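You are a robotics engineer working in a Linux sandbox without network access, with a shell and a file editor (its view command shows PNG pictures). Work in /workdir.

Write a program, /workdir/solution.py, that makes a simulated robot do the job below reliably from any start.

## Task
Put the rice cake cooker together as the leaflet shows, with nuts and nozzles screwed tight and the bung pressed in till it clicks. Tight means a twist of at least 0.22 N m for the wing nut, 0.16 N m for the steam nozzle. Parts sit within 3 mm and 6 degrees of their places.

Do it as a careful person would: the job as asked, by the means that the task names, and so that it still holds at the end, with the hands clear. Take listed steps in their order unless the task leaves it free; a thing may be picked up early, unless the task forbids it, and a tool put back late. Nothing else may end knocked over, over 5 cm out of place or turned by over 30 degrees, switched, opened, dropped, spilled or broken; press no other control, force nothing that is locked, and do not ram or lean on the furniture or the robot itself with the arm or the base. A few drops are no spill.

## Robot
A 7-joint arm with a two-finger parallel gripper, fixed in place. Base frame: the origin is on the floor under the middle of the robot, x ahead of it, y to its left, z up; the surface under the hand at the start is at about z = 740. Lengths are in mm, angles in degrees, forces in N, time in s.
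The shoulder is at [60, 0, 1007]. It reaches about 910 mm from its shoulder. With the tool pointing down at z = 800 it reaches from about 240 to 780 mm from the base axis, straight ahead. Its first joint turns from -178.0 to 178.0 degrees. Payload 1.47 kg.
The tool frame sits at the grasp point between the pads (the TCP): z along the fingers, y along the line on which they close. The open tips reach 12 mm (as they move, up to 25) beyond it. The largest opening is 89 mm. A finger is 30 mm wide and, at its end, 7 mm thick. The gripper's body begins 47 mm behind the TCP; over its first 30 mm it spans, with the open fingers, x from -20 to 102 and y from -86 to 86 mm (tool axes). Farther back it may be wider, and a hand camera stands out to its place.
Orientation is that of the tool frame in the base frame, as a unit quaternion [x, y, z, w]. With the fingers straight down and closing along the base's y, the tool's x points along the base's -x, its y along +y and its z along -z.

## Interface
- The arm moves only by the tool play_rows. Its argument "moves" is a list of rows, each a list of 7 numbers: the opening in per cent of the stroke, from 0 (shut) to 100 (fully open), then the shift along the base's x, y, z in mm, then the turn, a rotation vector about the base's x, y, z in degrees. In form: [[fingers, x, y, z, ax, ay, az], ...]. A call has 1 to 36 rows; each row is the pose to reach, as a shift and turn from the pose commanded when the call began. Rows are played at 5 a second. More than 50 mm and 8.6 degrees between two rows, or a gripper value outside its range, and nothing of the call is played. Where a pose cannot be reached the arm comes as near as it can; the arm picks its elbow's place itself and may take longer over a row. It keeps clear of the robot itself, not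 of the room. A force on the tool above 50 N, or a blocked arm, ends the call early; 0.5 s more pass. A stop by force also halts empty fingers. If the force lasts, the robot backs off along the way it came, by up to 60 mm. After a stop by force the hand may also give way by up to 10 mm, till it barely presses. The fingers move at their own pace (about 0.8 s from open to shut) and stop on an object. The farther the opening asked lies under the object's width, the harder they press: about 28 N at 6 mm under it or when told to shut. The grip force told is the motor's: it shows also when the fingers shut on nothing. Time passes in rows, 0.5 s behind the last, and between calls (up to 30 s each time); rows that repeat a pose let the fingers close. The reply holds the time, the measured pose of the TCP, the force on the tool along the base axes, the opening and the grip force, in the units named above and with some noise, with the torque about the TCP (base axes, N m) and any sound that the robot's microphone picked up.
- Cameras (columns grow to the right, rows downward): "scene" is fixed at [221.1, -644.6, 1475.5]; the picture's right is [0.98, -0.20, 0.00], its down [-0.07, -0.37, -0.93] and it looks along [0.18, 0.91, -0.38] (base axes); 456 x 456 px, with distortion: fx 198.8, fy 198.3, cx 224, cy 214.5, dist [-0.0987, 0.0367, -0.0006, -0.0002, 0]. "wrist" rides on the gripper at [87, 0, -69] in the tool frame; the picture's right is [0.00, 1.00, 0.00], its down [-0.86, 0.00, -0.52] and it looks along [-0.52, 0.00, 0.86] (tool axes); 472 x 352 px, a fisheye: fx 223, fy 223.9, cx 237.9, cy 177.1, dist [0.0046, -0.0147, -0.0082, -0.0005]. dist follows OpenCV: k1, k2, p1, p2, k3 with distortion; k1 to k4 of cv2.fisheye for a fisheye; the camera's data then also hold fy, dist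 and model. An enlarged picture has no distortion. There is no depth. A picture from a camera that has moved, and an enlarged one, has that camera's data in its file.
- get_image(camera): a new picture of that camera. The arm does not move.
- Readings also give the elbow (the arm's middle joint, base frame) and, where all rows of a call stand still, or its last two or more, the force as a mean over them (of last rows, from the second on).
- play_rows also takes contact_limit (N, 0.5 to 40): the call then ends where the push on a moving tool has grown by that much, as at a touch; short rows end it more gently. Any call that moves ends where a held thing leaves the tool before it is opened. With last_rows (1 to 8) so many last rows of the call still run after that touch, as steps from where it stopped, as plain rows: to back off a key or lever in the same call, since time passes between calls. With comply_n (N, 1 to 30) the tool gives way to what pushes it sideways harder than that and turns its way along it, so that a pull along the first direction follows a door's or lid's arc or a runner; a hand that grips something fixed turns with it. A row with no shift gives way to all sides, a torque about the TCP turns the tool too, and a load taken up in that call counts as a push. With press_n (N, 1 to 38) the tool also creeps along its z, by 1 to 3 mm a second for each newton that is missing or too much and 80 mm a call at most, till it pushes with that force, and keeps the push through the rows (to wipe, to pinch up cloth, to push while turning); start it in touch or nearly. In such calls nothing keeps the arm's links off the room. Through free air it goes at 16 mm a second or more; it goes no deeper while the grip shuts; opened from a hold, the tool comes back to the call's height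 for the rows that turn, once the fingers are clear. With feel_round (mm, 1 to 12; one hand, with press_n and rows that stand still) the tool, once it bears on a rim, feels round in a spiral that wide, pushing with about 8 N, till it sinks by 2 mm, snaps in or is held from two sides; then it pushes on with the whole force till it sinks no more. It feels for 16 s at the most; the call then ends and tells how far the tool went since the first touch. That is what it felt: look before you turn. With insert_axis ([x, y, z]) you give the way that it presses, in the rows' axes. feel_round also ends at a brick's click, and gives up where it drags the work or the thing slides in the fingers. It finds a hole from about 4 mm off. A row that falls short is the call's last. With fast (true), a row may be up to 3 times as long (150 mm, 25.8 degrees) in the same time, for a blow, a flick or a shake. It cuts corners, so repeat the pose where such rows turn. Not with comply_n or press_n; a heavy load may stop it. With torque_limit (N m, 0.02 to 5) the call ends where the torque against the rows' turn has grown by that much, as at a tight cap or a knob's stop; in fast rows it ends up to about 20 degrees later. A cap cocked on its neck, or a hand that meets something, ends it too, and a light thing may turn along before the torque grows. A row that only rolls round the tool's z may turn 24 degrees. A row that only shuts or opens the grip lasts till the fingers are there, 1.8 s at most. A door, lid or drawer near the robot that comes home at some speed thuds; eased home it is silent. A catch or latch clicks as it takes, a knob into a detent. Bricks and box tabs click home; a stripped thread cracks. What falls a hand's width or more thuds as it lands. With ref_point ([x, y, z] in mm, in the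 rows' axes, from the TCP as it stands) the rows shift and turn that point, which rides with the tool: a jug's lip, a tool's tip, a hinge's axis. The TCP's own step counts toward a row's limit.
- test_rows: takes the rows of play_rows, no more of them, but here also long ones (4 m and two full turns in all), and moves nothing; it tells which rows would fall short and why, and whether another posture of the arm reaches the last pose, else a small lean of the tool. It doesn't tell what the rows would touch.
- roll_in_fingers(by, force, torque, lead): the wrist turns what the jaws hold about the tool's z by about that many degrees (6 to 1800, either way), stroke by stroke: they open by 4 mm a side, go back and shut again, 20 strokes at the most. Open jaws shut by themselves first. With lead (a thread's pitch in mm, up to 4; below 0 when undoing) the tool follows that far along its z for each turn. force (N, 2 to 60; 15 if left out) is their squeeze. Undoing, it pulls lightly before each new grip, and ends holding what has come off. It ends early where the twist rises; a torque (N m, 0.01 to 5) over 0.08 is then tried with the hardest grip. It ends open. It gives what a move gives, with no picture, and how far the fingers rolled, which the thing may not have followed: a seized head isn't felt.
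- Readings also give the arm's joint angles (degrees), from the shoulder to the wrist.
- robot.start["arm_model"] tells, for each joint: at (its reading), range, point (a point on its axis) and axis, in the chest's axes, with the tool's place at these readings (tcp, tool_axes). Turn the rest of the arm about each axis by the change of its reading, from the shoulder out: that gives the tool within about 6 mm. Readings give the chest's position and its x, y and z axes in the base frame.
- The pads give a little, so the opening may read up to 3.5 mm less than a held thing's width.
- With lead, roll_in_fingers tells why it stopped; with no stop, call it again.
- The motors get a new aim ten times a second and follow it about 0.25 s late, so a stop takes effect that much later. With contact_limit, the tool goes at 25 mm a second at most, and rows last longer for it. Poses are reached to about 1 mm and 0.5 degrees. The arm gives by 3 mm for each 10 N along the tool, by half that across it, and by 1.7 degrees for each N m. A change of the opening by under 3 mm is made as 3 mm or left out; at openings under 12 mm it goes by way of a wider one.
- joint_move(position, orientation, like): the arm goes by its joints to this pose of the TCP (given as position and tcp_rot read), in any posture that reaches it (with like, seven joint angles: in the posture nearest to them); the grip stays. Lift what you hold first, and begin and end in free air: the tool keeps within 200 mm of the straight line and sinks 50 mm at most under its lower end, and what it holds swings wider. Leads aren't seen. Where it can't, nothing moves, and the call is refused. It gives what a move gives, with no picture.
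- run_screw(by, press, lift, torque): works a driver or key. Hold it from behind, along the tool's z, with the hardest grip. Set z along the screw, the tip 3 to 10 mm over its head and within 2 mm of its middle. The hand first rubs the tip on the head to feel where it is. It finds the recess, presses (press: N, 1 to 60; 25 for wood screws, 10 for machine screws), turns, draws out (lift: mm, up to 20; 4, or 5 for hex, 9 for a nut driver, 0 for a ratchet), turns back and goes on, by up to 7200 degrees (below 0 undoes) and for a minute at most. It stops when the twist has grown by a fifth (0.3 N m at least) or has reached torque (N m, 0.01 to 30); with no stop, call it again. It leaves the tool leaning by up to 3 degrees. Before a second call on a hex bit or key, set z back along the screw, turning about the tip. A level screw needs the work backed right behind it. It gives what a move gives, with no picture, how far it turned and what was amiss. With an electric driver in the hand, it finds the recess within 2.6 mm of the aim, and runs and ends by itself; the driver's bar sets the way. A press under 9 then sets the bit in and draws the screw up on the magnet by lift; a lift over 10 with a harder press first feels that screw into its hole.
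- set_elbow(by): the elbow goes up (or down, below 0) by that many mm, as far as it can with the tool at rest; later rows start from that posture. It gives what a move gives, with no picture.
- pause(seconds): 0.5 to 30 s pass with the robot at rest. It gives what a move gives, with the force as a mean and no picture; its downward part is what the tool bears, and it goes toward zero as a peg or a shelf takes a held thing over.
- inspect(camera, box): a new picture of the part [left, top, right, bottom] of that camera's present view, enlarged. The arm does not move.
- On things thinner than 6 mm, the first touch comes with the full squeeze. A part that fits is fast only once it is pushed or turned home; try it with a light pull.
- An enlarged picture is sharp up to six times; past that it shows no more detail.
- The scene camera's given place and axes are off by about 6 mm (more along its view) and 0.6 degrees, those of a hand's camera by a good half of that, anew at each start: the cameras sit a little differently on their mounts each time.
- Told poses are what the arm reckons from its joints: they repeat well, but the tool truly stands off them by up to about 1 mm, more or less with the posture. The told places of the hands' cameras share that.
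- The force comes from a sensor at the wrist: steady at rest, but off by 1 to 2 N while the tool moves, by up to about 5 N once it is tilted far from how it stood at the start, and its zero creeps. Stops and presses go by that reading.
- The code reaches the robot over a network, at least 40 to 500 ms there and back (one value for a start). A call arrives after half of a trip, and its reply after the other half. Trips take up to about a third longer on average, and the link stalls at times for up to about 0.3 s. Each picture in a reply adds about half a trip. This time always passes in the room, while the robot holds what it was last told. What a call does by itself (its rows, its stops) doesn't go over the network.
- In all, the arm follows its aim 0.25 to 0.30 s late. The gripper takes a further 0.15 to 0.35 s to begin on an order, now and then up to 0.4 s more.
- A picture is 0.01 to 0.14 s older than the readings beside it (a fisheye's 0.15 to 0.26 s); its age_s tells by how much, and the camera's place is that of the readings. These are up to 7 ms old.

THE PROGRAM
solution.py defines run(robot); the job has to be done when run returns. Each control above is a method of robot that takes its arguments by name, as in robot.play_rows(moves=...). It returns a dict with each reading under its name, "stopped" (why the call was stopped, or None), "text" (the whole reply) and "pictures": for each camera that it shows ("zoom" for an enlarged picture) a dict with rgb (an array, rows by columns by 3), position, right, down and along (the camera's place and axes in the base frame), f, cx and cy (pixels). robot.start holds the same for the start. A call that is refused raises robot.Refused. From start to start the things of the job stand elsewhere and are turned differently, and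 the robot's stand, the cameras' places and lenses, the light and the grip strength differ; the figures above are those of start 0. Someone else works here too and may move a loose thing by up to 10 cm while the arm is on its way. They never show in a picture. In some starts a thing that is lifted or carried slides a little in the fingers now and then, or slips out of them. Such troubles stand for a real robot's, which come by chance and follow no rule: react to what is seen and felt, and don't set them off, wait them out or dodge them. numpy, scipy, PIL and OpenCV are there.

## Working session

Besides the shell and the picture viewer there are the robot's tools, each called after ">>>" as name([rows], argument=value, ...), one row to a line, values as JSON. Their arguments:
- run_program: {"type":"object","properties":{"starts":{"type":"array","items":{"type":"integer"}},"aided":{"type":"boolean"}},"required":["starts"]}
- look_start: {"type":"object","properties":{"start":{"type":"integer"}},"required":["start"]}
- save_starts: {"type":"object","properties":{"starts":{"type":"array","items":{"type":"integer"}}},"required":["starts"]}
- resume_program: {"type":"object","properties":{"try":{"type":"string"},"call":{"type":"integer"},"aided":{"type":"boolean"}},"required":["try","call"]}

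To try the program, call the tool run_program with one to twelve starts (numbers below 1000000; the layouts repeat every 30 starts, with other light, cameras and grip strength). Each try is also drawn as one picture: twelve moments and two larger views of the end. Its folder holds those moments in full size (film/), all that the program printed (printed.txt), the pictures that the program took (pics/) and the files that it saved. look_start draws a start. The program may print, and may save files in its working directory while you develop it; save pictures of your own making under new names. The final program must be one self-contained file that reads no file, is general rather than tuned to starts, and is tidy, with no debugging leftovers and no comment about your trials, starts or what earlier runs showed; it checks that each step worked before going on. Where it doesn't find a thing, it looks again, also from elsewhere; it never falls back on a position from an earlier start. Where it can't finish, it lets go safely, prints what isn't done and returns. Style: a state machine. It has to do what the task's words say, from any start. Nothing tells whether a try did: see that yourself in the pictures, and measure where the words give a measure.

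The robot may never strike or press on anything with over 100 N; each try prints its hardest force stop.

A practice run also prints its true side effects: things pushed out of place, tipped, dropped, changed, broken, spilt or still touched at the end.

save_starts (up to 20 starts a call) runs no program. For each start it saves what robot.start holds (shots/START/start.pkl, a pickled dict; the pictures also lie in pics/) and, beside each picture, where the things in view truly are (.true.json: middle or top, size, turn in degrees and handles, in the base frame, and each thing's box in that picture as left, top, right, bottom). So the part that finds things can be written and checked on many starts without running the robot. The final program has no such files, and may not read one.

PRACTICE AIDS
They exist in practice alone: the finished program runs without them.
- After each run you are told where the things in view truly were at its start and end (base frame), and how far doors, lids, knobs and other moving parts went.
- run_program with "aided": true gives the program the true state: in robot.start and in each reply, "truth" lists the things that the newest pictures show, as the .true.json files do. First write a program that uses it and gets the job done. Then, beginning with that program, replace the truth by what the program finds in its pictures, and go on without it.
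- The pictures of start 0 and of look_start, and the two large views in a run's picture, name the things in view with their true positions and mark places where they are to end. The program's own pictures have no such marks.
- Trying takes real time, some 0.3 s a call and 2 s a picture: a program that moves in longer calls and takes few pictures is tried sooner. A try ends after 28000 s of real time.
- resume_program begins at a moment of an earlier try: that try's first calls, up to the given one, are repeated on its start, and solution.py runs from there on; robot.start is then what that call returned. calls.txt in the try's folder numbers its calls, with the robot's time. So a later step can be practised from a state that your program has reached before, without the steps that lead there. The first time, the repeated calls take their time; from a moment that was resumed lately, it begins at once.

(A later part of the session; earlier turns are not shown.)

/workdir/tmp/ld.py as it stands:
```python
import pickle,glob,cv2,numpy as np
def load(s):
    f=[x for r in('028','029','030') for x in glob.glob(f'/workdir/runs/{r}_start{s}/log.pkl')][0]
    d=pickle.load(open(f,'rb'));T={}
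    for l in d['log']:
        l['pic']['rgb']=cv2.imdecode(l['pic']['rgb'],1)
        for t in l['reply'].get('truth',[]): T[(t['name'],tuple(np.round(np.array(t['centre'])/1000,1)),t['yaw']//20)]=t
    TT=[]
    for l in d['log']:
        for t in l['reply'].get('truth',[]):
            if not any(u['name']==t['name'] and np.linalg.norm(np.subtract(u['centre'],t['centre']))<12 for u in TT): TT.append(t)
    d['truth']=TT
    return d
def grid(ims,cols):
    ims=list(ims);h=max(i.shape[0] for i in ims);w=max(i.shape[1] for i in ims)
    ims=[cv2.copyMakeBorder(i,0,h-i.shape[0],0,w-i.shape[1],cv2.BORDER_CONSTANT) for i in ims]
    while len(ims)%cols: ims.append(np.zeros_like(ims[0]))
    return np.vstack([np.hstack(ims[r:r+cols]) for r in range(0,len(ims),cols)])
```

```bash
cd /workdir; cat src/d_arm.py src/e_plan.py
```

```text
# ---------------------------------------------------------------- the arm

class Arm:
    """The robot's controls in terms of poses. It raises Trouble when a move is stopped or a held part is lost.

    pose is the measured pose of the tool, aim the commanded one, from which the rows count.
    """

    def __init__(self, robot):
        self.robot, self.kinematics, self.lens = robot, Kinematics(robot.start), Lens(robot.start)
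        self.asked, self.held_width, self.aim = STROKE, None, np.eye(4)
        self.read(robot.start)

    def read(self, reply):
        self.reply, self.opening, self.joints = reply, reply["gripper_width"], np.array(reply["joint angles"], float)
        self.pose = shift(reply["position"])
        self.pose[:3, :3] = Rotation.from_quat(reply["tcp_rot"]).as_matrix()
        self.force = np.array(reply.get("mean force") or reply["contact_force"], float)
        self.twist = reply["moment"][2]
        if reply.get("stopped") or not alike(self.pose, self.aim, 2.5, 1.5):
            self.aim = self.pose
        if self.held_width and self.opening < max(self.held_width - 8, self.held_width / 2):
            self.held_width = None
            raise Trouble("the part slipped out of the fingers")
        return reply.get("stopped")

    def row(self, offset=(0, 0, 0), rotation=(0, 0, 0), opening=None):
        opening = self.asked if opening is None else opening
        return [float(value) for value in (min(100, 100 * opening / STROKE), *offset, *rotation)]

    def play(self, rows, **options):
        """Plays the rows and returns why they were stopped, if they were."""
        reply = self.robot.play_rows(moves=rows, **options)
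        self.aim = shift(rows[-1][1:4]) @ turn_about(place_of(self.aim), rows[-1][4:]) @ self.aim
        return self.read(reply)

    def row_at(self, pose):
        return self.row(place_of(pose) - place_of(self.aim), rotation_between(self.aim, pose))

    def rows_to(self, goal, pace):
        offset, rotation = place_of(goal) - place_of(self.aim), rotation_between(self.aim, goal)
        count = min(36, int(max(np.linalg.norm(offset) / pace, np.linalg.norm(rotation) / 7.5)) + 1)
        return [self.row(offset * share, rotation * share) for share in np.arange(1, count + 1) / count]

    def move(self, goal, pace=25):
        """Goes through free air in a straight line."""
        stopped = self.play(self.rows_to(goal, pace))
        if stopped or not alike(self.pose, goal, 8, 4):
            raise Trouble(f"the arm was stopped: {stopped or 'it fell short'}")

    def feel(self, goal, force=4, pace=3):
        """Shifts slowly toward the goal and returns whether something was touched on the way."""
        start, way = self.aim, unit(place_of(goal) - place_of(self.aim))
        touched = bool(self.play(self.rows_to(goal, pace), contact_limit=force))
        if touched:
            self.aim = shift(way * (way @ (place_of(self.pose) - place_of(start)))) @ start
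        return touched

    def swing(self, joints):
        """Goes to these joint angles, by rows along the same way if the robot will not do it by itself."""
        goal = self.kinematics.forward(joints)[0]
        try:
            reply = self.robot.joint_move(position=place_of(goal).tolist(), like=joints.tolist(),
                                          orientation=Rotation.from_matrix(goal[:3, :3]).as_quat().tolist())
        except self.robot.Refused:
            for step in joint_steps(self.joints, joints, 15)[1:]:
                self.move(self.kinematics.forward(step)[0])
            return
        self.aim = goal
        stopped = self.read(reply)
        if stopped:
            raise Trouble(f"the arm was stopped: {stopped}")

    def open(self, opening):
        self.asked, self.held_width = min(opening, STROKE), None
        self.play([self.row()])

    def shut(self, width):
        """Grips, and raises Trouble unless the fingers stopped at about that width."""
        self.asked = 0
        self.play([self.row()] * 2)
        if not max(width - 4, width / 2) < self.opening < width + 2.5:
            raise Trouble(f"the fingers closed to {self.opening:.0f} mm, not to {width:.0f} mm")
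        self.held_width = self.opening

    def screw(self, centre, angle, pitch, **options):
        """Turns clockwise round the upright line through centre, and sinks with the thread."""
        angles = np.linspace(0, angle, int(np.ceil(abs(angle) / 20)) + 1)[1:]
        point = place_of(self.aim)
        return self.play([self.row(apply(turn_about(centre, Z, -step), point) - point - Z * pitch * step / 360, -Z * step)
                          for step in angles], **options)

    def wind_back(self):
        """Lets go of the wings, turns back by half a turn and grips again."""
        width, self.held_width = self.held_width, None
        back = [self.row(rotation=Z * angle, opening=46) for angle in (*np.linspace(0, 180, 9), 180)]
        self.play(back + [self.row(rotation=Z * 180)])
        if not width / 2 < self.opening < width + 2.5:
            raise Trouble("the fingers missed the wings")
        self.held_width = width

    def picture(self, points=None):
        """An enlarged picture of these points, or of the whole view, taken at rest."""
        self.read(self.robot.pause(seconds=0.5))
        box = self.lens.box(self.pose, points)
        return Picture(self.robot.inspect(camera="wrist", box=box)["pictures"]["zoom"], self.lens, self.opening)


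def joint_steps(start, end, step=6):
    return np.linspace(start, end, int(np.abs(end - start).max() / step) + 2)


# ---------------------------------------------------------------- what is where, and where the arm can go

class Seat:
    """Where a part belongs in the drum's frame, and the part once it is there."""

    def __init__(self, kind, x, y, z):
        self.kind, self.place, self.thing, self.done = kind, np.array([x, y, z], float), None, False


class Scene:
    """The loose parts, the drum with its seats in the leaflet's order, the leaflet and the table."""

    def __init__(self, kinematics):
        self.kinematics = kinematics
        self.loose, self.drum, self.leaflet, self.top = [], None, None, None
        self.seats = [Seat(PLATE, 0, 0, 5), Seat(RING, 0, 0, 100), Seat(LID, 0, 0, 108),
                      *(Seat(NUT, *at, 112) for at in STUDS), *(Seat(NOZZLE, *at, 131) for at in SPIGOTS),
                      Seat(BUNG, *FILLER, 88), *(Seat(TUBE, *at, 145) for at in SPIGOTS)]

    @property
    def cooker(self):
        return [self.drum] * (self.drum is not None) + [seat.thing for seat in self.seats if seat.thing]

    @property
    def card(self):
        return [self.leaflet] * (self.leaflet is not None)

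    def missing(self):
        """How many parts of each kind are not on the cooker."""
        return {kind: sum(seat.kind is kind and not seat.thing for seat in self.seats) for kind in SEARCH_ORDER}

    def move_cooker(self, move):
        for thing in self.cooker:
            thing.pose = move @ thing.pose

    def seat_pose(self, seat, spin=0.0):
        return self.drum.pose @ shift(seat.place) @ turn(Z, spin)

    def things(self, but=()):
        return [thing for thing in self.cooker + self.loose if thing not in but]

    def backdrop(self, but=()):
        """All that is not bare table in a picture, but for these things."""
        return self.things(but) + [Floor(self.top)] + self.card

    def room(self, but=()):
        return Room(self, self.things(but))


class Room:
    """A fixed set of obstacles against which poses and ways of the arm are tried."""
    COLUMN = (*SHOULDER[:2], 75, 0, 1100)

    def __init__(self, scene, things):
        self.leaflet, self.kinematics = scene.leaflet, scene.kinematics
        self.posts = np.vstack([self.COLUMN, *(thing.posts() for thing in things)])

    def distances(self, points, skip=0):
        low, high, posts = points.min(0) - 120, points.max(0) + 120, self.posts[skip:]
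        posts = posts[(posts[:, 4] > low[2]) & ((posts[:, :2] + posts[:, 2:3] > low[:2]) &
                                                (posts[:, :2] - posts[:, 2:3] < high[:2])).all(1)]
        aside = np.hypot(points[:, :1] - posts[:, 0], points[:, 1:2] - posts[:, 1]) - posts[:, 2]
        gaps = np.maximum(aside, points[:, 2:] - posts[:, 4]).min(axis=1, initial=120)
        return gaps if self.leaflet is None else np.minimum(gaps, self.leaflet.distances(points) - 12)

    def gap(self, tool, opening, load=None):
        """The least distance from the hand, and from points that ride with it, to any obstacle."""
        hand = hand_points(opening)
        points = apply(tool, hand if load is None else np.vstack([hand, load]))
        return min(self.distances(points).min(), apply(tool, hand[hand[:, 2] < -40])[:, 2].min() - TABLE)

    def arm_gap(self, joints):
        tool, points, _ = self.kinematics.forward(joints)
        centres = np.vstack([np.linspace(points[3], points[5], 6), apply(tool, [Z * -170, Z * -205, Z * -240])])
        return min(self.distances(centres, skip=1).min(), centres[:, 2].min() - TABLE) - 52

    def gap_along(self, poses, opening, load=None):
        """The least gap on straight lines through the poses; below 0 if one of them is out of reach."""
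        gap = min(self.gap(shift((place_of(b) - place_of(a)) * share) @ a, opening, load)
                  for a, b in zip(poses, poses[1:] + poses[-1:]) for share in (0, 0.5))
        for pose in (poses[0], poses[-1]) if gap > 0 else ():
            outward = heading(azimuth_of(place_of(pose)))
            joints = self.kinematics.solve(shift(outward * 4) @ pose)
            gap = -1 if joints is None else min(gap, self.arm_gap(joints))
        return gap

    def route(self, joints, goal, opening, load=None):
        """Joint angles to pass on a free way from these ones to the goal."""
        start, end = self.kinematics.forward(joints)[0], self.kinematics.solve(goal)
        if end is None:
            raise Trouble("a pose is out of reach")

        def gap(step):
            tool = self.kinematics.forward(step)[0]
            lowest = apply(tool, np.vstack([Z * 25] if load is None else [Z * 25, load]))[:, 2].min()
            return min(self.gap(tool, opening, load), self.arm_gap(step), lowest - TABLE)

        def raised(pose, height):
            outward = heading(azimuth_of(place_of(pose))) * np.sign(400 - flat(place_of(pose) - SHOULDER))
            options = (self.kinematics.solve(shift(Z * height + outward * aside) @ pose) for aside in range(0, 240, 20))
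            return list(itertools.islice((option for option in options if option is not None), 1 if height else 0))

        def legs(a, b):
            """Splits a swing that bulges far from the straight line."""
            ends = [place_of(self.kinematics.forward(step)[0]) for step in (a, (a + b) / 2, b)]
            bulge = ends[1] - (ends[0] + ends[2]) / 2
            straight = np.linalg.norm(bulge) < 150 and ends[1][2] > min(ends[0][2], ends[2][2]) - 25
            return [b] if straight else legs(a, (a + b) / 2) + legs((a + b) / 2, b)

        wanted, best = min(25, gap(joints) - 1, gap(end) - 1), (-np.inf, None)
        for up, down in ((0, 0), (70, 0), (0, 70), (70, 70), (150, 70), (70, 150), (150, 150), (240, 240)):
            stops = [joints, *raised(start, up), *raised(goal, down), end]
            least = min(gap(step) for a, b in zip(stops, stops[1:]) for step in joint_steps(a, b))
            best = max(best, (least, stops), key=first)
            if least >= wanted:
                break
        if best[0] < min(wanted, 5):
            raise Trouble("there is no free way for the arm")
        return [stop for a, b in zip(best[1], best[1][1:]) for stop in legs(a, b)]


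# ---------------------------------------------------------------- grasps

# For an upright part: the width between the pads, the opening on the way in, the height of the fingers' ends.
GRIPS = {PLATE: (19.5, 44, 73), RING: (15.3, 30, 1.5), LID: (21.6, 40, 12), NUT: (3.9, 24, 12.5),
         NOZZLE: (26, 37, 4), BUNG: (25.5, 40, 15), TUBE: (30, 46, 80)}
# For a lying part: pairs of points for the pads, as (across, along) its axis. The first pair lies straight across.
HOLDS = {NUT: [((-19.7, 15.7), (19.7, 15.7)), ((-8.5, 0), (17, 22.5)), ((8.5, 0), (-17, 22.5))],
         NOZZLE: [((-13, 7), (13, 7)), ((0, -1), (0, 40))], BUNG: [((-13, 19.5), (13, 19.5)), ((0, 0), (0, 30))],
         TUBE: [((-15, 90), (15, 90)), ((-15.5, 55), (15.5, 55))]}
# For standing it up: the tool's leans, each with how far beyond that hold the fingers' lowest point goes.
STAND_UP = {NUT: [(-12, 9), (0, 4.5)], NOZZLE: [(-18, 19), (-10, 19)], BUNG: [(-18, 10.5)], TUBE: [(-18, 14)]}
LEANS = (0, 12, -12, 24, -24, 36, 44)


class Grasp:
    """A way to hold a part: the tool's pose in the part's frame, the widths, and how the hand comes in."""

    def __init__(self, thing, tool, width, opening, cost=0.0):
        self.kind, self.on_part = thing.kind, inverse(thing.pose) @ tool
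        self.width, self.opening, self.cost, self.slanted = width, opening, cost, False

    @property
    def load(self):
        return apply(inverse(self.on_part), self.kind.points)

    def follow(self, thing, seen):
        """Goes along with the part's shift and turn on the table, but not with its roll."""
        move = shift(seen.middle - thing.middle) @ turn_about(thing.middle, Z, seen.yaw - thing.yaw)
        self.on_part = inverse(seen.pose) @ move @ thing.pose @ self.on_part

    def way_in(self, tool):
        """The hover, a pose with the fingers just over the part, and the tool's pose itself."""
        ends = apply(tool, hand_points(self.opening))[:, 2].min()
        near = shift(Z * (apply(tool, self.load)[:, 2].max() + 8 - ends)) @ tool
        return [near @ shift(Z * -55) if self.slanted else shift(Z * 55) @ near, near, tool]


def pinch(point, camera_side, lean, width, inset=None):
    """The tool's pose with its fingers' ends down to point. A lean over 0 raises the camera.

    The plumb line through point crosses the ends inset mm from their lower corner.
    """
    inset = 15 - 10 * min(1, abs(lean) / 20) if inset is None else inset
    pad = np.array([-np.sign(lean) * (15 - inset), 0, finger_reach(width)])
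    return tool_pose(point + Z * inset * abs(np.sin(np.radians(lean))), camera_side, lean, camera_side) @ shift(-pad)


def upright_grasps(thing, leans):
    width, opening, height = GRIPS[thing.kind]
    outward = azimuth_of(thing.middle)
    sides = thing.yaw + np.array([0, 180]) if thing.kind is NUT else outward + np.arange(0, 360, 15)
    for side, lean in itertools.product(sides + 90 * (thing.kind is NUT), leans):
        for wall in (-90, 90) if thing.kind is RING else (0,):
            point = place_of(thing.pose) + Z * height + (heading(side + wall) * 77.5 if wall else 0)
            cost = abs(lean) / 2 + (lean < 0) * 3 + abs(wrap(side - outward)) / 60
            if thing.kind is LID:
                cost += abs(wrap(side - thing.yaw, 180)) / 15
            yield Grasp(thing, pinch(point, side, lean, width), width, opening, cost)


def lying_holds(thing, pairs):
    """For each pair of points on a lying part: the spot under their middle, the bearing across them, and their distance."""
    poses = [thing.pose] + [thing.pose @ turn_about(TUBE.middle, Y, 180)] * (thing.kind is TUBE)
    for pose, pair in itertools.product(poses, np.array(pairs)):
        (across, along), (run, rise) = pair.mean(0), np.subtract(*pair[::-1])
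        if thing.tilt < 170:
            tops = [bearing(pose[:3, 2])]
        else:
            tops = azimuth_of(thing.middle) + np.arange(0, 360, 45) if not rise else []
        for top in tops:
            spot = apply(pose, Z * along) * (1, 1, 0) + heading(top - 90) * across + Z * (TABLE + 0.8)
            yield spot, top + bearing((run, rise)), float(np.hypot(run, rise))


def stand_up_grasps(thing):
    """Grasps from over the upper end of a lying part, after which a lean of the tool stands it up."""
    for spot, side, width in lying_holds(thing, HOLDS[thing.kind][:1]):
        for rank, (lean, beyond) in enumerate(STAND_UP[thing.kind]):
            yield Grasp(thing, pinch(spot + heading(side) * beyond, side, lean, width, 0), width, width + 12, 4 * rank)


def shifting_grasps(thing):
    """Grasps that only serve to carry a part to another place on the table."""
    if thing.tilt < 45:
        yield from upright_grasps(thing, LEANS)
        return
    for rank, (spot, side, width) in enumerate(lying_holds(thing, HOLDS[thing.kind])):
        for flip, lean in itertools.product((0, 180), LEANS):
            yield Grasp(thing, pinch(spot, side + flip, lean, width), width, width + 12, abs(lean) / 8 + 5 * bool(rank))


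def feasible(scene, thing, grasps):
    """Those of the grasps that can be made, the best first."""
    room, found = scene.room([thing]), []
    needed = min(3, room.distances(apply(thing.pose, thing.kind.points)).min() - 1)
    for grasp in sorted(grasps, key=lambda grasp: grasp.cost):
        if len(found) > 5 and grasp.cost - 8 > found[5].cost:
            break
        tool = thing.pose @ grasp.on_part
        for grasp.slanted in (True, False) if tool[2, 2] > -0.99 else (False,):
            way = grasp.way_in(tool)
            gap = room.gap_along(way, grasp.opening)
            if gap > 3 and min(room.distances(apply(pose, grasp.load)).min() for pose in way) > needed:
                grasp.cost -= min(gap, 24) / 3
                found.append(grasp)
                break
    return sorted(found, key=lambda grasp: grasp.cost)


# ---------------------------------------------------------------- plans

class Plan:
    """A part to take and where it goes: to its seat with a spin, or by a goal of the tool to a rest on the table."""

    def __init__(self, thing, grasp, spin=None, goal=None, rest=None):
        self.thing, self.grasp, self.spin, self.goal, self.rest = thing, grasp, spin, goal, rest


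# How high over its seat a part's foot is clear of what it goes on.
ENTRY = {PLATE: 114, RING: 19, LID: 11, NUT: 7, NOZZLE: 7, BUNG: 11, TUBE: 26}


def seat_way(scene, seat, grasp, spin):
    """The hover over a seat, a pose just short of entering, and the tool's pose with the part seated."""
    tool = scene.seat_pose(seat, spin) @ grasp.on_part
    hovers = [shift(Z * (ENTRY[seat.kind] + height)) @ tool for height in (45, 30, 18, 8)]
    reachable = [pose for pose in hovers if scene.kinematics.solve(shift(heading(azimuth_of(place_of(pose))) * 4) @ pose) is not None]
    return [(reachable + hovers)[0], shift(Z * (ENTRY[seat.kind] + 4)) @ tool, tool]


def seat_spin(scene, seat, thing, grasp):
    """How to turn the part on its seat so that the hand has room to work, or None."""
    room = scene.room([thing, *(other for other in scene.cooker if other.kind not in (NUT, BUNG, TUBE))])
    outward = azimuth_of(place_of(scene.seat_pose(seat))) - scene.drum.yaw
    camera_side = bearing(grasp.on_part[:3, 0])
    if seat.kind is LID:
        sides = [camera_side, camera_side + 180]
    elif seat.kind in (NUT, NOZZLE):
        sides = [outward + 90]
    else:
        sides = outward + np.arange(0, 360, 30) if seat.kind in (PLATE, RING) else [0, 180]
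    for side in sorted(sides, key=lambda side: abs(wrap(side - outward))):
        way = seat_way(scene, seat, grasp, side - camera_side)
        if room.gap_along(way, grasp.opening) > 3 and min(room.distances(apply(pose, grasp.load)).min() for pose in way[:2]) > 0:
            return side - camera_side
    return None


def ready(scene, thing):
    """Whether the part could be taken for its next step from where it rests."""
    return bool(feasible(scene, thing, upright_grasps(thing, (0,)) if thing.tilt < 45 else stand_up_grasps(thing)))


def free_spots(scene, thing, room):
    """Places on bare table for the thing, the roomiest first."""
    border = cv2.distanceTransform(scene.top, cv2.DIST_L2, 5) * TABLE_GRID.cell
    spots = np.array([polar(azimuth, radius, TABLE) for azimuth in range(-150, 151, 4) for radius in range(380, 690, 30)])
    cells = np.round(TABLE_GRID.cells(spots)).astype(int).clip(0, np.array(TABLE_GRID.size) - 1)
    size = np.linalg.norm(thing.kind.points[:, :2], axis=1).max()
    spots = spots[border[cells[:, 1], cells[:, 0]] > size + 60]
    gaps = np.array([room.distances(spot[None])[0] for spot in spots]) - size
    merit = np.minimum(gaps, 100) - np.linalg.norm(spots - thing.middle, axis=1) / 25
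    return [spots[k] for k in np.argsort(-merit) if gaps[k] > (45 if size < 30 else 8)]


def set_down(scene, thing, grasp, stand_up=False, away_from=None):
    """A plan that sets the thing down on free table, ready for its next step, or None."""
    room, held = scene.room([thing]), thing.pose @ grasp.on_part
    middle, before = apply(inverse(grasp.on_part), thing.kind.middle), thing.pose
    for spot in free_spots(scene, thing, room):
        if flat(spot - thing.middle) < 60 and not stand_up or away_from is not None and flat(spot - away_from.middle) < 180:
            continue
        outward = azimuth_of(spot)
        if stand_up:
            lean = 72 if thing.kind is TUBE else 62
            tools = [tool_pose(spot, outward + side, lean, outward + side) for side in (0, 25, -25)]
        else:
            tools = [turn(Z, outward + side - bearing(held[:3, 0])) @ held for side in (0, 50, -50, 100, -100, 150, -150)]
        for tool in tools:
            lowest = apply(tool, np.vstack([grasp.load, hand_points(grasp.width)]))[:, 2].min()
            tool = shift((spot - apply(tool, middle)) * (1, 1, 0) + Z * (TABLE - lowest)) @ tool
            if room.gap_along([shift(Z * 80) @ tool, tool], grasp.opening + 4) < (6 if stand_up else 12):
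                continue
            rest = tool @ inverse(grasp.on_part)
            thing.pose = rest = thing.kind.resting(spot, bearing(rest[:3, 1]) - 90) if stand_up else rest
            good = ready(scene, thing)
            thing.pose = before
            if good:
                return Plan(thing, grasp, goal=tool, rest=rest)
    return None


def transfers(scene, things, away_from=None):
    """Plans that stand one of the things up, and then plans that shift one."""
    for stand_up, thing in itertools.product((True, False), things):
        if thing.tilt > 45 or not stand_up:
            for grasp in feasible(scene, thing, stand_up_grasps(thing) if stand_up else shifting_grasps(thing))[:3]:
                plan = set_down(scene, thing, grasp, stand_up, away_from)
                if plan:
                    yield plan


def plans(scene, seat):
    """All ways on toward filling the seat, the most direct first; the last ones clear neighbours away."""
    things = [thing for thing in scene.loose if thing.kind is seat.kind]
    leans = (0,) if seat.kind in (NUT, NOZZLE, BUNG) else LEANS if seat.kind is LID else LEANS[:5]
    for lean, thing in itertools.product(leans, things):
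        for grasp in feasible(scene, thing, upright_grasps(thing, [lean]))[:4] if thing.tilt < 45 else ():
            spin = seat_spin(scene, seat, thing, grasp)
            if spin is not None:
                yield Plan(thing, grasp, spin)
    yield from transfers(scene, things)
    pairs = [(thing, other) for thing in things for other in scene.loose
             if other is not thing and other.kind.radius < 60 and flat(other.middle - thing.middle) < 170]

    def merit(pair):
        scene.loose.remove(pair[1])
        freed = bool(feasible(scene, pair[0], shifting_grasps(pair[0])))
        scene.loose.append(pair[1])
        return not freed, flat(pair[1].middle - pair[0].middle)

    for thing, other in sorted(pairs, key=merit):
        yield from transfers(scene, [other], thing)


def pull_needed(scene):
    """The shift of the cooker that brings all its seats within reach of the upright tool."""
    farthest = max(flat(place_of(scene.seat_pose(seat)) - SHOULDER) for seat in scene.seats)
    return heading(azimuth_of(scene.drum.middle)) * (697 - farthest) * (farthest > 704)


def view_pose(scene, target, side, lean=0, distance=230):
    """A pose from which the camera looks at the target from that side of the outward way, or None."""
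    room, outward = scene.room(), azimuth_of(target)
    for farther, more in sorted(itertools.product((0, 40, 80, 120), (0, 10, 20, 30, -10)), key=lambda pair: pair[0] + 3 * abs(pair[1])):
        pose = tool_pose(target, outward + side, lean + more, outward) @ shift(-CAMERA_PLACE - (distance + farther) * CAMERA_AXIS)
        if room.gap_along([pose], 40) > 30:
            return pose
    return None
```

```bash
cd /workdir; cat src/f_job.py; cat tmp/lg.sh tmp/pv.py tmp/ed.py; nproc; ls runs | tail -8
```

```text
# ---------------------------------------------------------------- the job

# The heights over its seat between which a part's foot may first meet what it goes on.
TOUCH = {PLATE: (-7, 9), RING: (-3, 6), LID: (-4, 4), NUT: (3, 14), NOZZLE: (1, 13), BUNG: (5, 17), TUBE: (-6, 16)}
NUT_TWIST, NOZZLE_TWIST = 0.33, 0.25
PITCH = {NUT: 1.25, NOZZLE: 1.5}
MOST_TROUBLES, MOST_PLANS = 8, 40


class Job:
    """The state machine. Each state is a method that returns the next one, or None at the end."""

    def __init__(self, robot):
        self.arm = Arm(robot)
        self.scene = Scene(self.arm.kinematics)
        self.seat = self.plan = self.held = None
        self.doubtful, self.way_out = [], []
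        self.calibrated, self.surveys = False, 0
        self.troubles = self.plans = self.passed_over = self.tries = 0

    def run(self, state):
        while state:
            try:
                state = state()
            except (Trouble, self.arm.robot.Refused) as trouble:
                print(f"Trouble in {state.__name__}: {trouble}")
                self.troubles += 1
                state = self.recover if self.troubles <= MOST_TROUBLES else self.give_up

    # ---- helpers

    def travel(self, goal):
        """Goes round all obstacles to the goal."""
        load, self.way_out = self.plan.grasp.load if self.held else None, []
        for joints in self.scene.room([self.held]).route(self.arm.joints, goal, round(self.arm.opening), load):
            self.arm.swing(joints)

    def rise(self, height):
        """Lifts the hand straight up, as far as the reach allows."""
        outward = heading(azimuth_of(place_of(self.arm.aim)))
        for share in (1, 0.6, 0.35, 0.2):
            goal = shift(Z * height * share) @ self.arm.aim
            if self.arm.kinematics.solve(shift(outward * 2) @ goal, self.arm.joints) is not None:
                return self.arm.move(goal)

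    def back_out(self):
        """Leaves a tight place along the way that led in."""
        for pose in self.way_out:
            if pose[2, 3] > self.arm.pose[2, 3] + 2:
                self.arm.move(pose, pace=18)

    def view_cooker(self, views):
        drum, pictures = self.scene.drum, []
        height = 150 if self.scene.seats[-3].thing else 105
        target = apply(drum.pose, Z * height)
        for view in views:
            pose = view_pose(self.scene, target, *view)
            if pose is not None:
                self.travel(pose)
                pictures.append(self.arm.picture(np.vstack([circle(apply(drum.pose, Z * 105), 135, 16),
                                                            *(thing.solids()[0] for thing in self.scene.cooker)])))
        if not pictures:
            raise Trouble("there is no view of the cooker")
        return pictures

    def fit_cooker(self, pictures, reaches=(6, 4, 2.5, 1.5, 1)):
        """Corrects the cooker's pose and returns the share of its edges that were found."""
        others = [thing for thing in self.scene.loose if thing is not self.held]
        if self.held and self.held.kind is not RING:
            others.append(self.in_hand())
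        return fit_edges(pictures, self.scene.cooker, others, ON_TABLE, reaches, self.scene.drum.pose.copy(),
                         calibrate=not self.calibrated)[0]

    def close_look(self, thing, reach):
        """The part as it is seen from here, or None if it is not about there."""
        size = thing.kind.radius + reach + 6
        picture = self.arm.picture(np.vstack([circle(thing.middle + Z * z, size, 12) for z in (-10, 10)]))
        share, seen = recognise([picture], thing, reach, self.scene.backdrop([thing]))
        return seen if share > (0.55 if thing.kind.radius < 50 else 0.3) else None

    def refind(self, thing, grasp):
        """Corrects a part's pose from close by, and returns whether the grasp still suits it."""
        seen = self.close_look(thing, 16)
        if not seen:
            raise Trouble(f"the {thing.kind.name} is not where it was")
        same = flat(seen.middle - thing.middle) < 7 and abs(wrap(seen.yaw - thing.yaw)) < 12 and abs(seen.tilt - thing.tilt) < 10
        grasp.follow(thing, seen)
        thing.pose = seen.pose
        return same and self.scene.room([thing]).gap_along(grasp.way_in(thing.pose @ grasp.on_part), grasp.opening) > 0.5

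    def in_hand(self):
        return Thing(self.plan.grasp.kind, self.arm.pose @ inverse(self.plan.grasp.on_part))

    def look_in_hand(self):
        """Corrects the grasp for what a big part has slid in the fingers."""
        picture = self.arm.picture(np.vstack(self.in_hand().solids()))
        share, seen = fit_held(picture, self.in_hand())
        if share > 0.4:
            self.plan.grasp.on_part = inverse(seen.pose) @ self.arm.pose

    def foot_height(self):
        """How far the held part's foot is over its seat."""
        return self.in_hand().pose[2, 3] - self.scene.seat_pose(self.seat)[2, 3]

    def mount(self):
        """Notes that the held part is now on the cooker."""
        self.seat.thing, self.held, self.way_out = self.held, None, []
        self.scene.loose.remove(self.seat.thing)
        self.note_spin()

    def unmount(self):
        self.scene.loose.append(self.seat.thing)
        self.seat.thing, self.seat.done = None, False

    def note_spin(self):
        spin = self.plan.spin if self.seat.kind is LID else self.in_hand().yaw - self.scene.drum.yaw
        self.seat.thing.pose = self.scene.seat_pose(self.seat, spin)

    def take(self, near, tool, grasp):
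        self.arm.move(near)
        if self.arm.feel(tool, pace=4):
            if self.arm.pose[2, 3] > tool[2, 3] + 3:
                raise Trouble("the fingers met something on the way down")
            self.arm.move(shift(Z * 0.7) @ self.arm.aim)
        self.arm.shut(grasp.width)

    def let_go(self):
        self.arm.open(self.plan.grasp.opening)
        self.rise(60)

    def put_down(self, goal):
        """Sets the held part on the table at that pose of the tool and lifts the open hand."""
        self.travel(shift(Z * 80) @ goal)
        self.way_out = [self.arm.aim]
        self.arm.move(shift(Z * 22) @ goal)
        if not self.arm.feel(shift(Z * -12) @ goal, force=3):
            raise Trouble("the table was not felt")
        self.arm.open(self.plan.grasp.opening + 4)
        self.held.pose, self.held = self.plan.rest, None
        self.back_out()

    # ---- states: finding things

    def survey(self):
        """Looks over the whole table, from other places each time, and finds everything afresh."""
        scene, pictures = self.scene, []
        radius = (480, 530, 440)[self.surveys % 3]
        azimuths = np.linspace(-WIDEST_AZIMUTH, WIDEST_AZIMUTH, 7 + self.surveys % 2)
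        nearest = np.argmin(np.abs(azimuths - azimuth_of(place_of(self.arm.pose))))
        self.surveys += 1
        self.arm.open(STROKE)
        for sweep in (azimuths[nearest:], azimuths[:nearest][::-1]):
            for azimuth in sweep:
                self.travel(tool_pose(polar(azimuth, radius, 1126), azimuth, 31, azimuth))
                pictures.append(self.arm.picture())
                if pictures[-1].tones["wood"].mean() < 0.2:
                    break
        scene.top = table_top(pictures)
        scene.leaflet = find_leaflet(pictures) or scene.leaflet
        self.find_cooker(pictures)
        scene.top = table_top(pictures)
        scene.leaflet = find_leaflet(pictures) or scene.leaflet
        scene.loose, self.doubtful = find_loose(pictures, scene.missing(), scene.cooker + scene.card, scene.top)
        return self.look_closer

    def find_cooker(self, pictures):
        """Finds the cooker by its topmost disc, then fits it in close views, at first with the camera's mount."""
        scene = self.scene
        discs = [thing for thing in scene.cooker if thing.kind in (RING, LID)]
        kind, foot = (discs[-1].kind, discs[-1].pose[2, 3]) if discs else (DRUM, TABLE)
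        score, point = find_disc(pictures, kind, foot, [], scene.top)
        if not self.calibrated:
            if score < 0.5:
                raise Trouble("the drum is not in view")
            scene.drum = Thing(DRUM, DRUM.resting(point))
        elif score > 0.6 and flat(point - scene.drum.middle) > 10:
            scene.move_cooker(shift(point - place_of(scene.drum.pose)))
        self.arm.open(20)
        close = self.view_cooker([(0, 31), (80, 0), (-80, 0), (150, 0, 300)])
        for reaches in ((14, 9, 6), (6, 4, 2.5, 1.5, 1)):
            match_yaw(close, scene.cooker)
            share = self.fit_cooker(close + best_views(pictures, scene.drum.middle + Z * 40, [], 3), reaches)
        if share < 0.42:
            if not self.calibrated:
                self.arm.lens.mount = np.zeros(6)
            raise Trouble("the cooker's edges are not where they should be")
        self.calibrated = True

    def look_closer(self):
        """Looks from close by at the candidates that the survey left in doubt."""
        scene = self.scene
        while self.doubtful:
            guess = self.doubtful.pop(0)
            count = scene.missing()[guess.kind]
            poses = (view_pose(scene, guess.middle, side, 10, 130 + 2 * guess.kind.radius) for side in (0, 70, -70, 140, -140))
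            for pose in itertools.islice((pose for pose in poses if pose is not None), 2):
                if is_new(guess, scene.loose, count):
                    self.travel(pose)
                    seen = self.close_look(guess, 25)
                    if seen and is_new(seen, scene.loose, count):
                        scene.loose.append(seen)
                        break
        return self.choose

    def check(self):
        """Looks at the cooker as it now stands, and at the part that was put on last."""
        self.arm.open(20)
        pictures = self.view_cooker([(60, 0), (-60, 0)])
        if self.fit_cooker(pictures) < 0.42:
            raise Trouble("the cooker's edges are not where they should be")
        if self.seat.thing:
            fit_seated(pictures, self.seat.thing, self.scene.things([self.seat.thing]))
        return self.choose

    def choose(self):
        """Takes the first seat that isn't done, and the next move toward it."""
        scene = self.scene
        open_seats = [seat for seat in scene.seats if not seat.done]
        self.plans += 1
        if not open_seats:
            return self.finish
        if self.plans > MOST_PLANS:
            return self.give_up
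        self.seat = min((seat for seat in open_seats if seat.kind is open_seats[0].kind), key=lambda seat: seat.thing is not None)
        if self.seat.thing:
            return self.regrip
        pull = pull_needed(scene)
        if self.seat.kind is NUT and pull.any():
            in_the_way = [thing for thing in scene.loose if flat(thing.middle - scene.drum.middle - pull) < 165]
            self.plan = next(transfers(scene, in_the_way, scene.drum), None)
            return self.pick if self.plan else self.pull
        if not any(thing.kind is self.seat.kind for thing in scene.loose):
            raise Trouble(f"no {self.seat.kind.name} was found")
        options = list(itertools.islice(plans(scene, self.seat), 1 + self.passed_over))
        if not options:
            raise Trouble(f"there is no way to take the {self.seat.kind.name}")
        self.plan = options[-1]
        return self.pick

    # ---- states: moving parts

    def pick(self):
        """Comes in over the part, looks at it twice on the way, grips it and lifts it."""
        thing, grasp = self.plan.thing, self.plan.grasp
        self.arm.open(grasp.opening)
        self.travel(grasp.way_in(thing.pose @ grasp.on_part)[0])
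        self.way_out = [self.arm.aim]
        if not self.refind(thing, grasp):
            return self.choose
        self.arm.move(grasp.way_in(thing.pose @ grasp.on_part)[1])
        if not self.refind(thing, grasp):
            self.back_out()
            return self.choose
        hover, near, tool = grasp.way_in(thing.pose @ grasp.on_part)
        self.way_out = [near, hover]
        self.take(near, tool, grasp)
        self.held, self.passed_over = thing, 0
        self.back_out()
        return self.transfer if self.plan.goal is not None else self.carry

    def transfer(self):
        self.put_down(self.plan.goal)
        return self.choose

    def carry(self):
        """Brings the part over its seat, and looks where the cooker is if the part leaves it in view."""
        scene, self.tries = self.scene, 0
        self.travel(seat_way(scene, self.seat, self.plan.grasp, self.plan.spin)[0])
        self.way_out = [self.arm.aim]
        if self.held.kind not in (PLATE, LID):
            picture = self.arm.picture(circle(apply(scene.drum.pose, Z * 110), 125, 16))
            if self.fit_cooker([picture], (4, 2.5, 1.5, 1)) < 0.3:
                raise Trouble("the cooker is not where it was")
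        return self.insert

    def insert(self):
        """Lowers the part until it is felt; each further try is a little to one side."""
        kind = self.seat.kind
        low, high = TOUCH[kind]
        step = 1 if kind is LID else 2
        offsets = [0 * Z, 0 * Z, *circle(0 * Z, step, 5), *circle(0 * Z, 2 * step, 7)]
        if self.tries == len(offsets):
            raise Trouble(f"the {kind.name} does not go onto its seat")
        if kind.radius > 50:
            self.look_in_hand()
        _, near, tool = (shift(offsets[self.tries]) @ pose for pose in seat_way(self.scene, self.seat, self.plan.grasp, self.plan.spin))
        self.tries += 1
        self.arm.move(shift(Z * 4) @ near)
        if self.arm.feel(shift(Z * low) @ tool, force=3, pace=2) and self.foot_height() < high:
            return {NUT: self.start_thread, NOZZLE: self.start_thread, BUNG: self.press}.get(kind, self.release)
        self.arm.move(shift(Z * 4) @ near)
        return self.insert

    def release(self):
        self.mount()
        self.let_go()
        return self.seated

    def seated(self):
        self.seat.done, self.troubles, self.plans = True, 0, 0
        return self.check

    def pull(self):
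        """Draws the cooker nearer by the middle of its lid."""
        scene = self.scene
        lid = next(thing for thing in scene.cooker if thing.kind is LID)
        grasp = min(upright_grasps(lid, [0]), key=lambda grasp: grasp.cost)
        self.plan, pull = Plan(lid, grasp), pull_needed(scene)
        hover, near, tool = grasp.way_in(lid.pose @ grasp.on_part)
        self.arm.open(grasp.opening)
        self.travel(hover)
        self.take(near, tool, grasp)
        start = place_of(self.arm.pose)
        self.arm.feel(shift(pull) @ self.arm.aim, force=20)
        scene.move_cooker(shift((place_of(self.arm.pose) - start) * (1, 1, 0)))
        self.let_go()
        return self.check

    # ---- states: fastening

    def start_thread(self):
        """Gives the first half turn, and tries by a light pull whether the thread has taken."""
        arm = self.arm
        arm.screw(place_of(arm.aim @ inverse(self.plan.grasp.on_part)), 180, PITCH[self.seat.kind], torque_limit=0.1)
        turned_on = arm.aim
        if not arm.feel(shift(Z * 4) @ turned_on, force=2.5, pace=0.4):
            arm.move(shift(Z * 6) @ arm.aim)
            arm.screw(place_of(arm.aim), -170, 0)
            return self.insert
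        self.mount()
        arm.move(turned_on)
        return self.run_nut if self.seat.kind is NUT else self.roll_nozzle

    def regrip(self):
        """Takes hold of a part that is on the cooker but not yet fast."""
        thing = self.seat.thing
        outward = azimuth_of(thing.middle)
        grasp = min(upright_grasps(thing, [0]), key=lambda grasp: abs(wrap(
            bearing((thing.pose @ grasp.on_part)[:3, 0]) - (outward + 60 if thing.kind is NUT else self.scene.drum.yaw),
            360 if thing.kind is NUT else 180)) + grasp.cost)
        self.plan = Plan(thing, grasp)
        tool = thing.pose @ grasp.on_part
        self.arm.open(grasp.opening)
        self.travel(shift(Z * 20) @ tool)
        self.take(shift(Z * 20) @ tool, tool, grasp)
        return {NUT: self.run_nut, NOZZLE: self.roll_nozzle, BUNG: self.press}[thing.kind]

    def run_nut(self):
        """Runs the nut down by half turns. The first nut stays slack, so that it cannot lever the lid up."""
        nuts = [seat for seat in self.scene.seats if seat.kind is NUT]
        alone = not all(seat.thing for seat in nuts)
        for _ in range(9 if alone else 16):
            if self.arm.joints[6] > -20:
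                self.arm.wind_back()
            if self.arm.screw(place_of(self.arm.aim), 180, PITCH[NUT], torque_limit=0.1):
                break
        else:
            if not alone:
                raise Trouble("the wing nut turns and turns")
        if not alone:
            return self.tighten_nut
        self.note_spin()
        self.let_go()
        return self.check

    def tighten_nut(self):
        twists = []
        while len(twists) < 120:
            if self.arm.joints[6] > 160:
                self.arm.wind_back()
            self.arm.screw(place_of(self.arm.aim), 3, PITCH[NUT])
            twists.append(self.arm.twist)
            if twists[-1] > NUT_TWIST or len(twists) > 3 and min(twists[-4:]) > 0.26:
                break
        else:
            raise Trouble("the wing nut does not get tight")
        self.note_spin()
        self.let_go()
        return self.seated

    def roll_nozzle(self):
        arm = self.arm
        arm.held_width = None
        for _ in range(3):
            stopped = arm.read(arm.robot.roll_in_fingers(by=1440, force=60, torque=NOZZLE_TWIST, lead=PITCH[NOZZLE]))
            if stopped and "torque asked" in stopped:
                break
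        else:
            raise Trouble("the steam nozzle does not get tight")
        self.let_go()
        return self.seated

    def press(self):
        """Presses the bung in, harder and harder, until it clicks."""
        arm = self.arm
        for force in (8, 14, 18, 21, 24, 27, 30):
            arm.play([arm.row()] * 8, press_n=force, comply_n=2)
            if arm.reply.get("heard"):
                break
        heard = arm.reply.get("heard")
        arm.play([arm.row()] * 8, press_n=2)
        if self.held:
            self.mount()
        self.let_go()
        if not heard:
            raise Trouble("the bung did not click")
        return self.seated

    # ---- states: ending and mending

    def recover(self):
        """Puts down what is held, clears the hand and looks again."""
        self.passed_over = self.troubles // 2
        if self.held and self.arm.held_width:
            self.back_out()
            thing, grasp = self.held, self.plan.grasp
            self.plan = set_down(self.scene, thing, grasp) or Plan(thing, grasp, goal=thing.pose @ grasp.on_part, rest=thing.pose)
            self.put_down(self.plan.goal)
            return self.survey
        self.held = None
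        self.arm.open(max(self.arm.opening + 12, self.arm.asked))
        if self.way_out:
            self.back_out()
        else:
            self.rise(70)
        return self.survey

    def give_up(self):
        try:
            self.recover()
        except (Trouble, self.arm.robot.Refused) as trouble:
            print(f"The hand could not be cleared: {trouble}")
        print("Not done:", ", ".join(seat.kind.name for seat in self.scene.seats if not seat.done))

    def finish(self):
        print("The cooker is together.")


def run(robot):
    job = Job(robot)
    job.run(job.survey)
#!/bin/bash
# lg.sh run from to : compact log
awk -v a=$2 -v b=$3 '{ if (match($0,/#[0-9]+/)) n=substr($0,RSTART+1,RLENGTH-1)+0; if (n>=a && n<=b) print }' /workdir/runs/$1/log.txt | sed -E 's/ q\[[^]]*\]//; s/stopped in row ([0-9]+): the force on the tool changed by as much as was asked/TOUCH r\1/; s/\.0([],])/\1/g; s/-0([],])/0\1/g; s/, /,/g; s/.contact_limit.: /cl/; s/ +/ /g' | cut -c1-${4:-230}
import sys,pickle,cv2,numpy as np
sys.path.insert(0,'/workdir/tmp')
from ld import grid
# pv.py cols size run:n,n,n run:n ...
cols,size=int(sys.argv[1]),int(sys.argv[2]);ims=[]
for a in sys.argv[3:]:
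    run,ns=a.split(':');d=pickle.load(open(f'/workdir/runs/{run}/log.pkl','rb'))
    for n in map(int,ns.split(',')):
        r=d['log'][n-1-d['n0']][2]
        p=list(r['pictures'].values())[-1]
        im=cv2.imdecode(p['rgb'],1)[...,::-1]
        im=cv2.resize(im,(size,int(size*im.shape[0]/im.shape[1])),interpolation=cv2.INTER_AREA)
        cv2.putText(im,f'{run} #{n}',(3,14),0,0.45,(0,255,255),1);ims.append(im)
cv2.imwrite('/workdir/tmp/a.png',grid(ims,cols))
def sub(f,a,b,n=1):
    f='/workdir/src/'+f+'.py'; s=open(f).read(); assert s.count(a)>=1,(f,a); open(f,'w').write(s.replace(a,b) if n==0 else s.replace(a,b,n))
def between(f,a,b,new):
    f='/workdir/src/'+f+'.py'; s=open(f).read(); i=s.index(a); j=s.index(b,i) if b else len(s); open(f,'w').write(s[:i]+new+s[j:])
2
033_start5
034_start0
035_start0
035_start1
035_start12
035_start18
035_start3
035_start5
```

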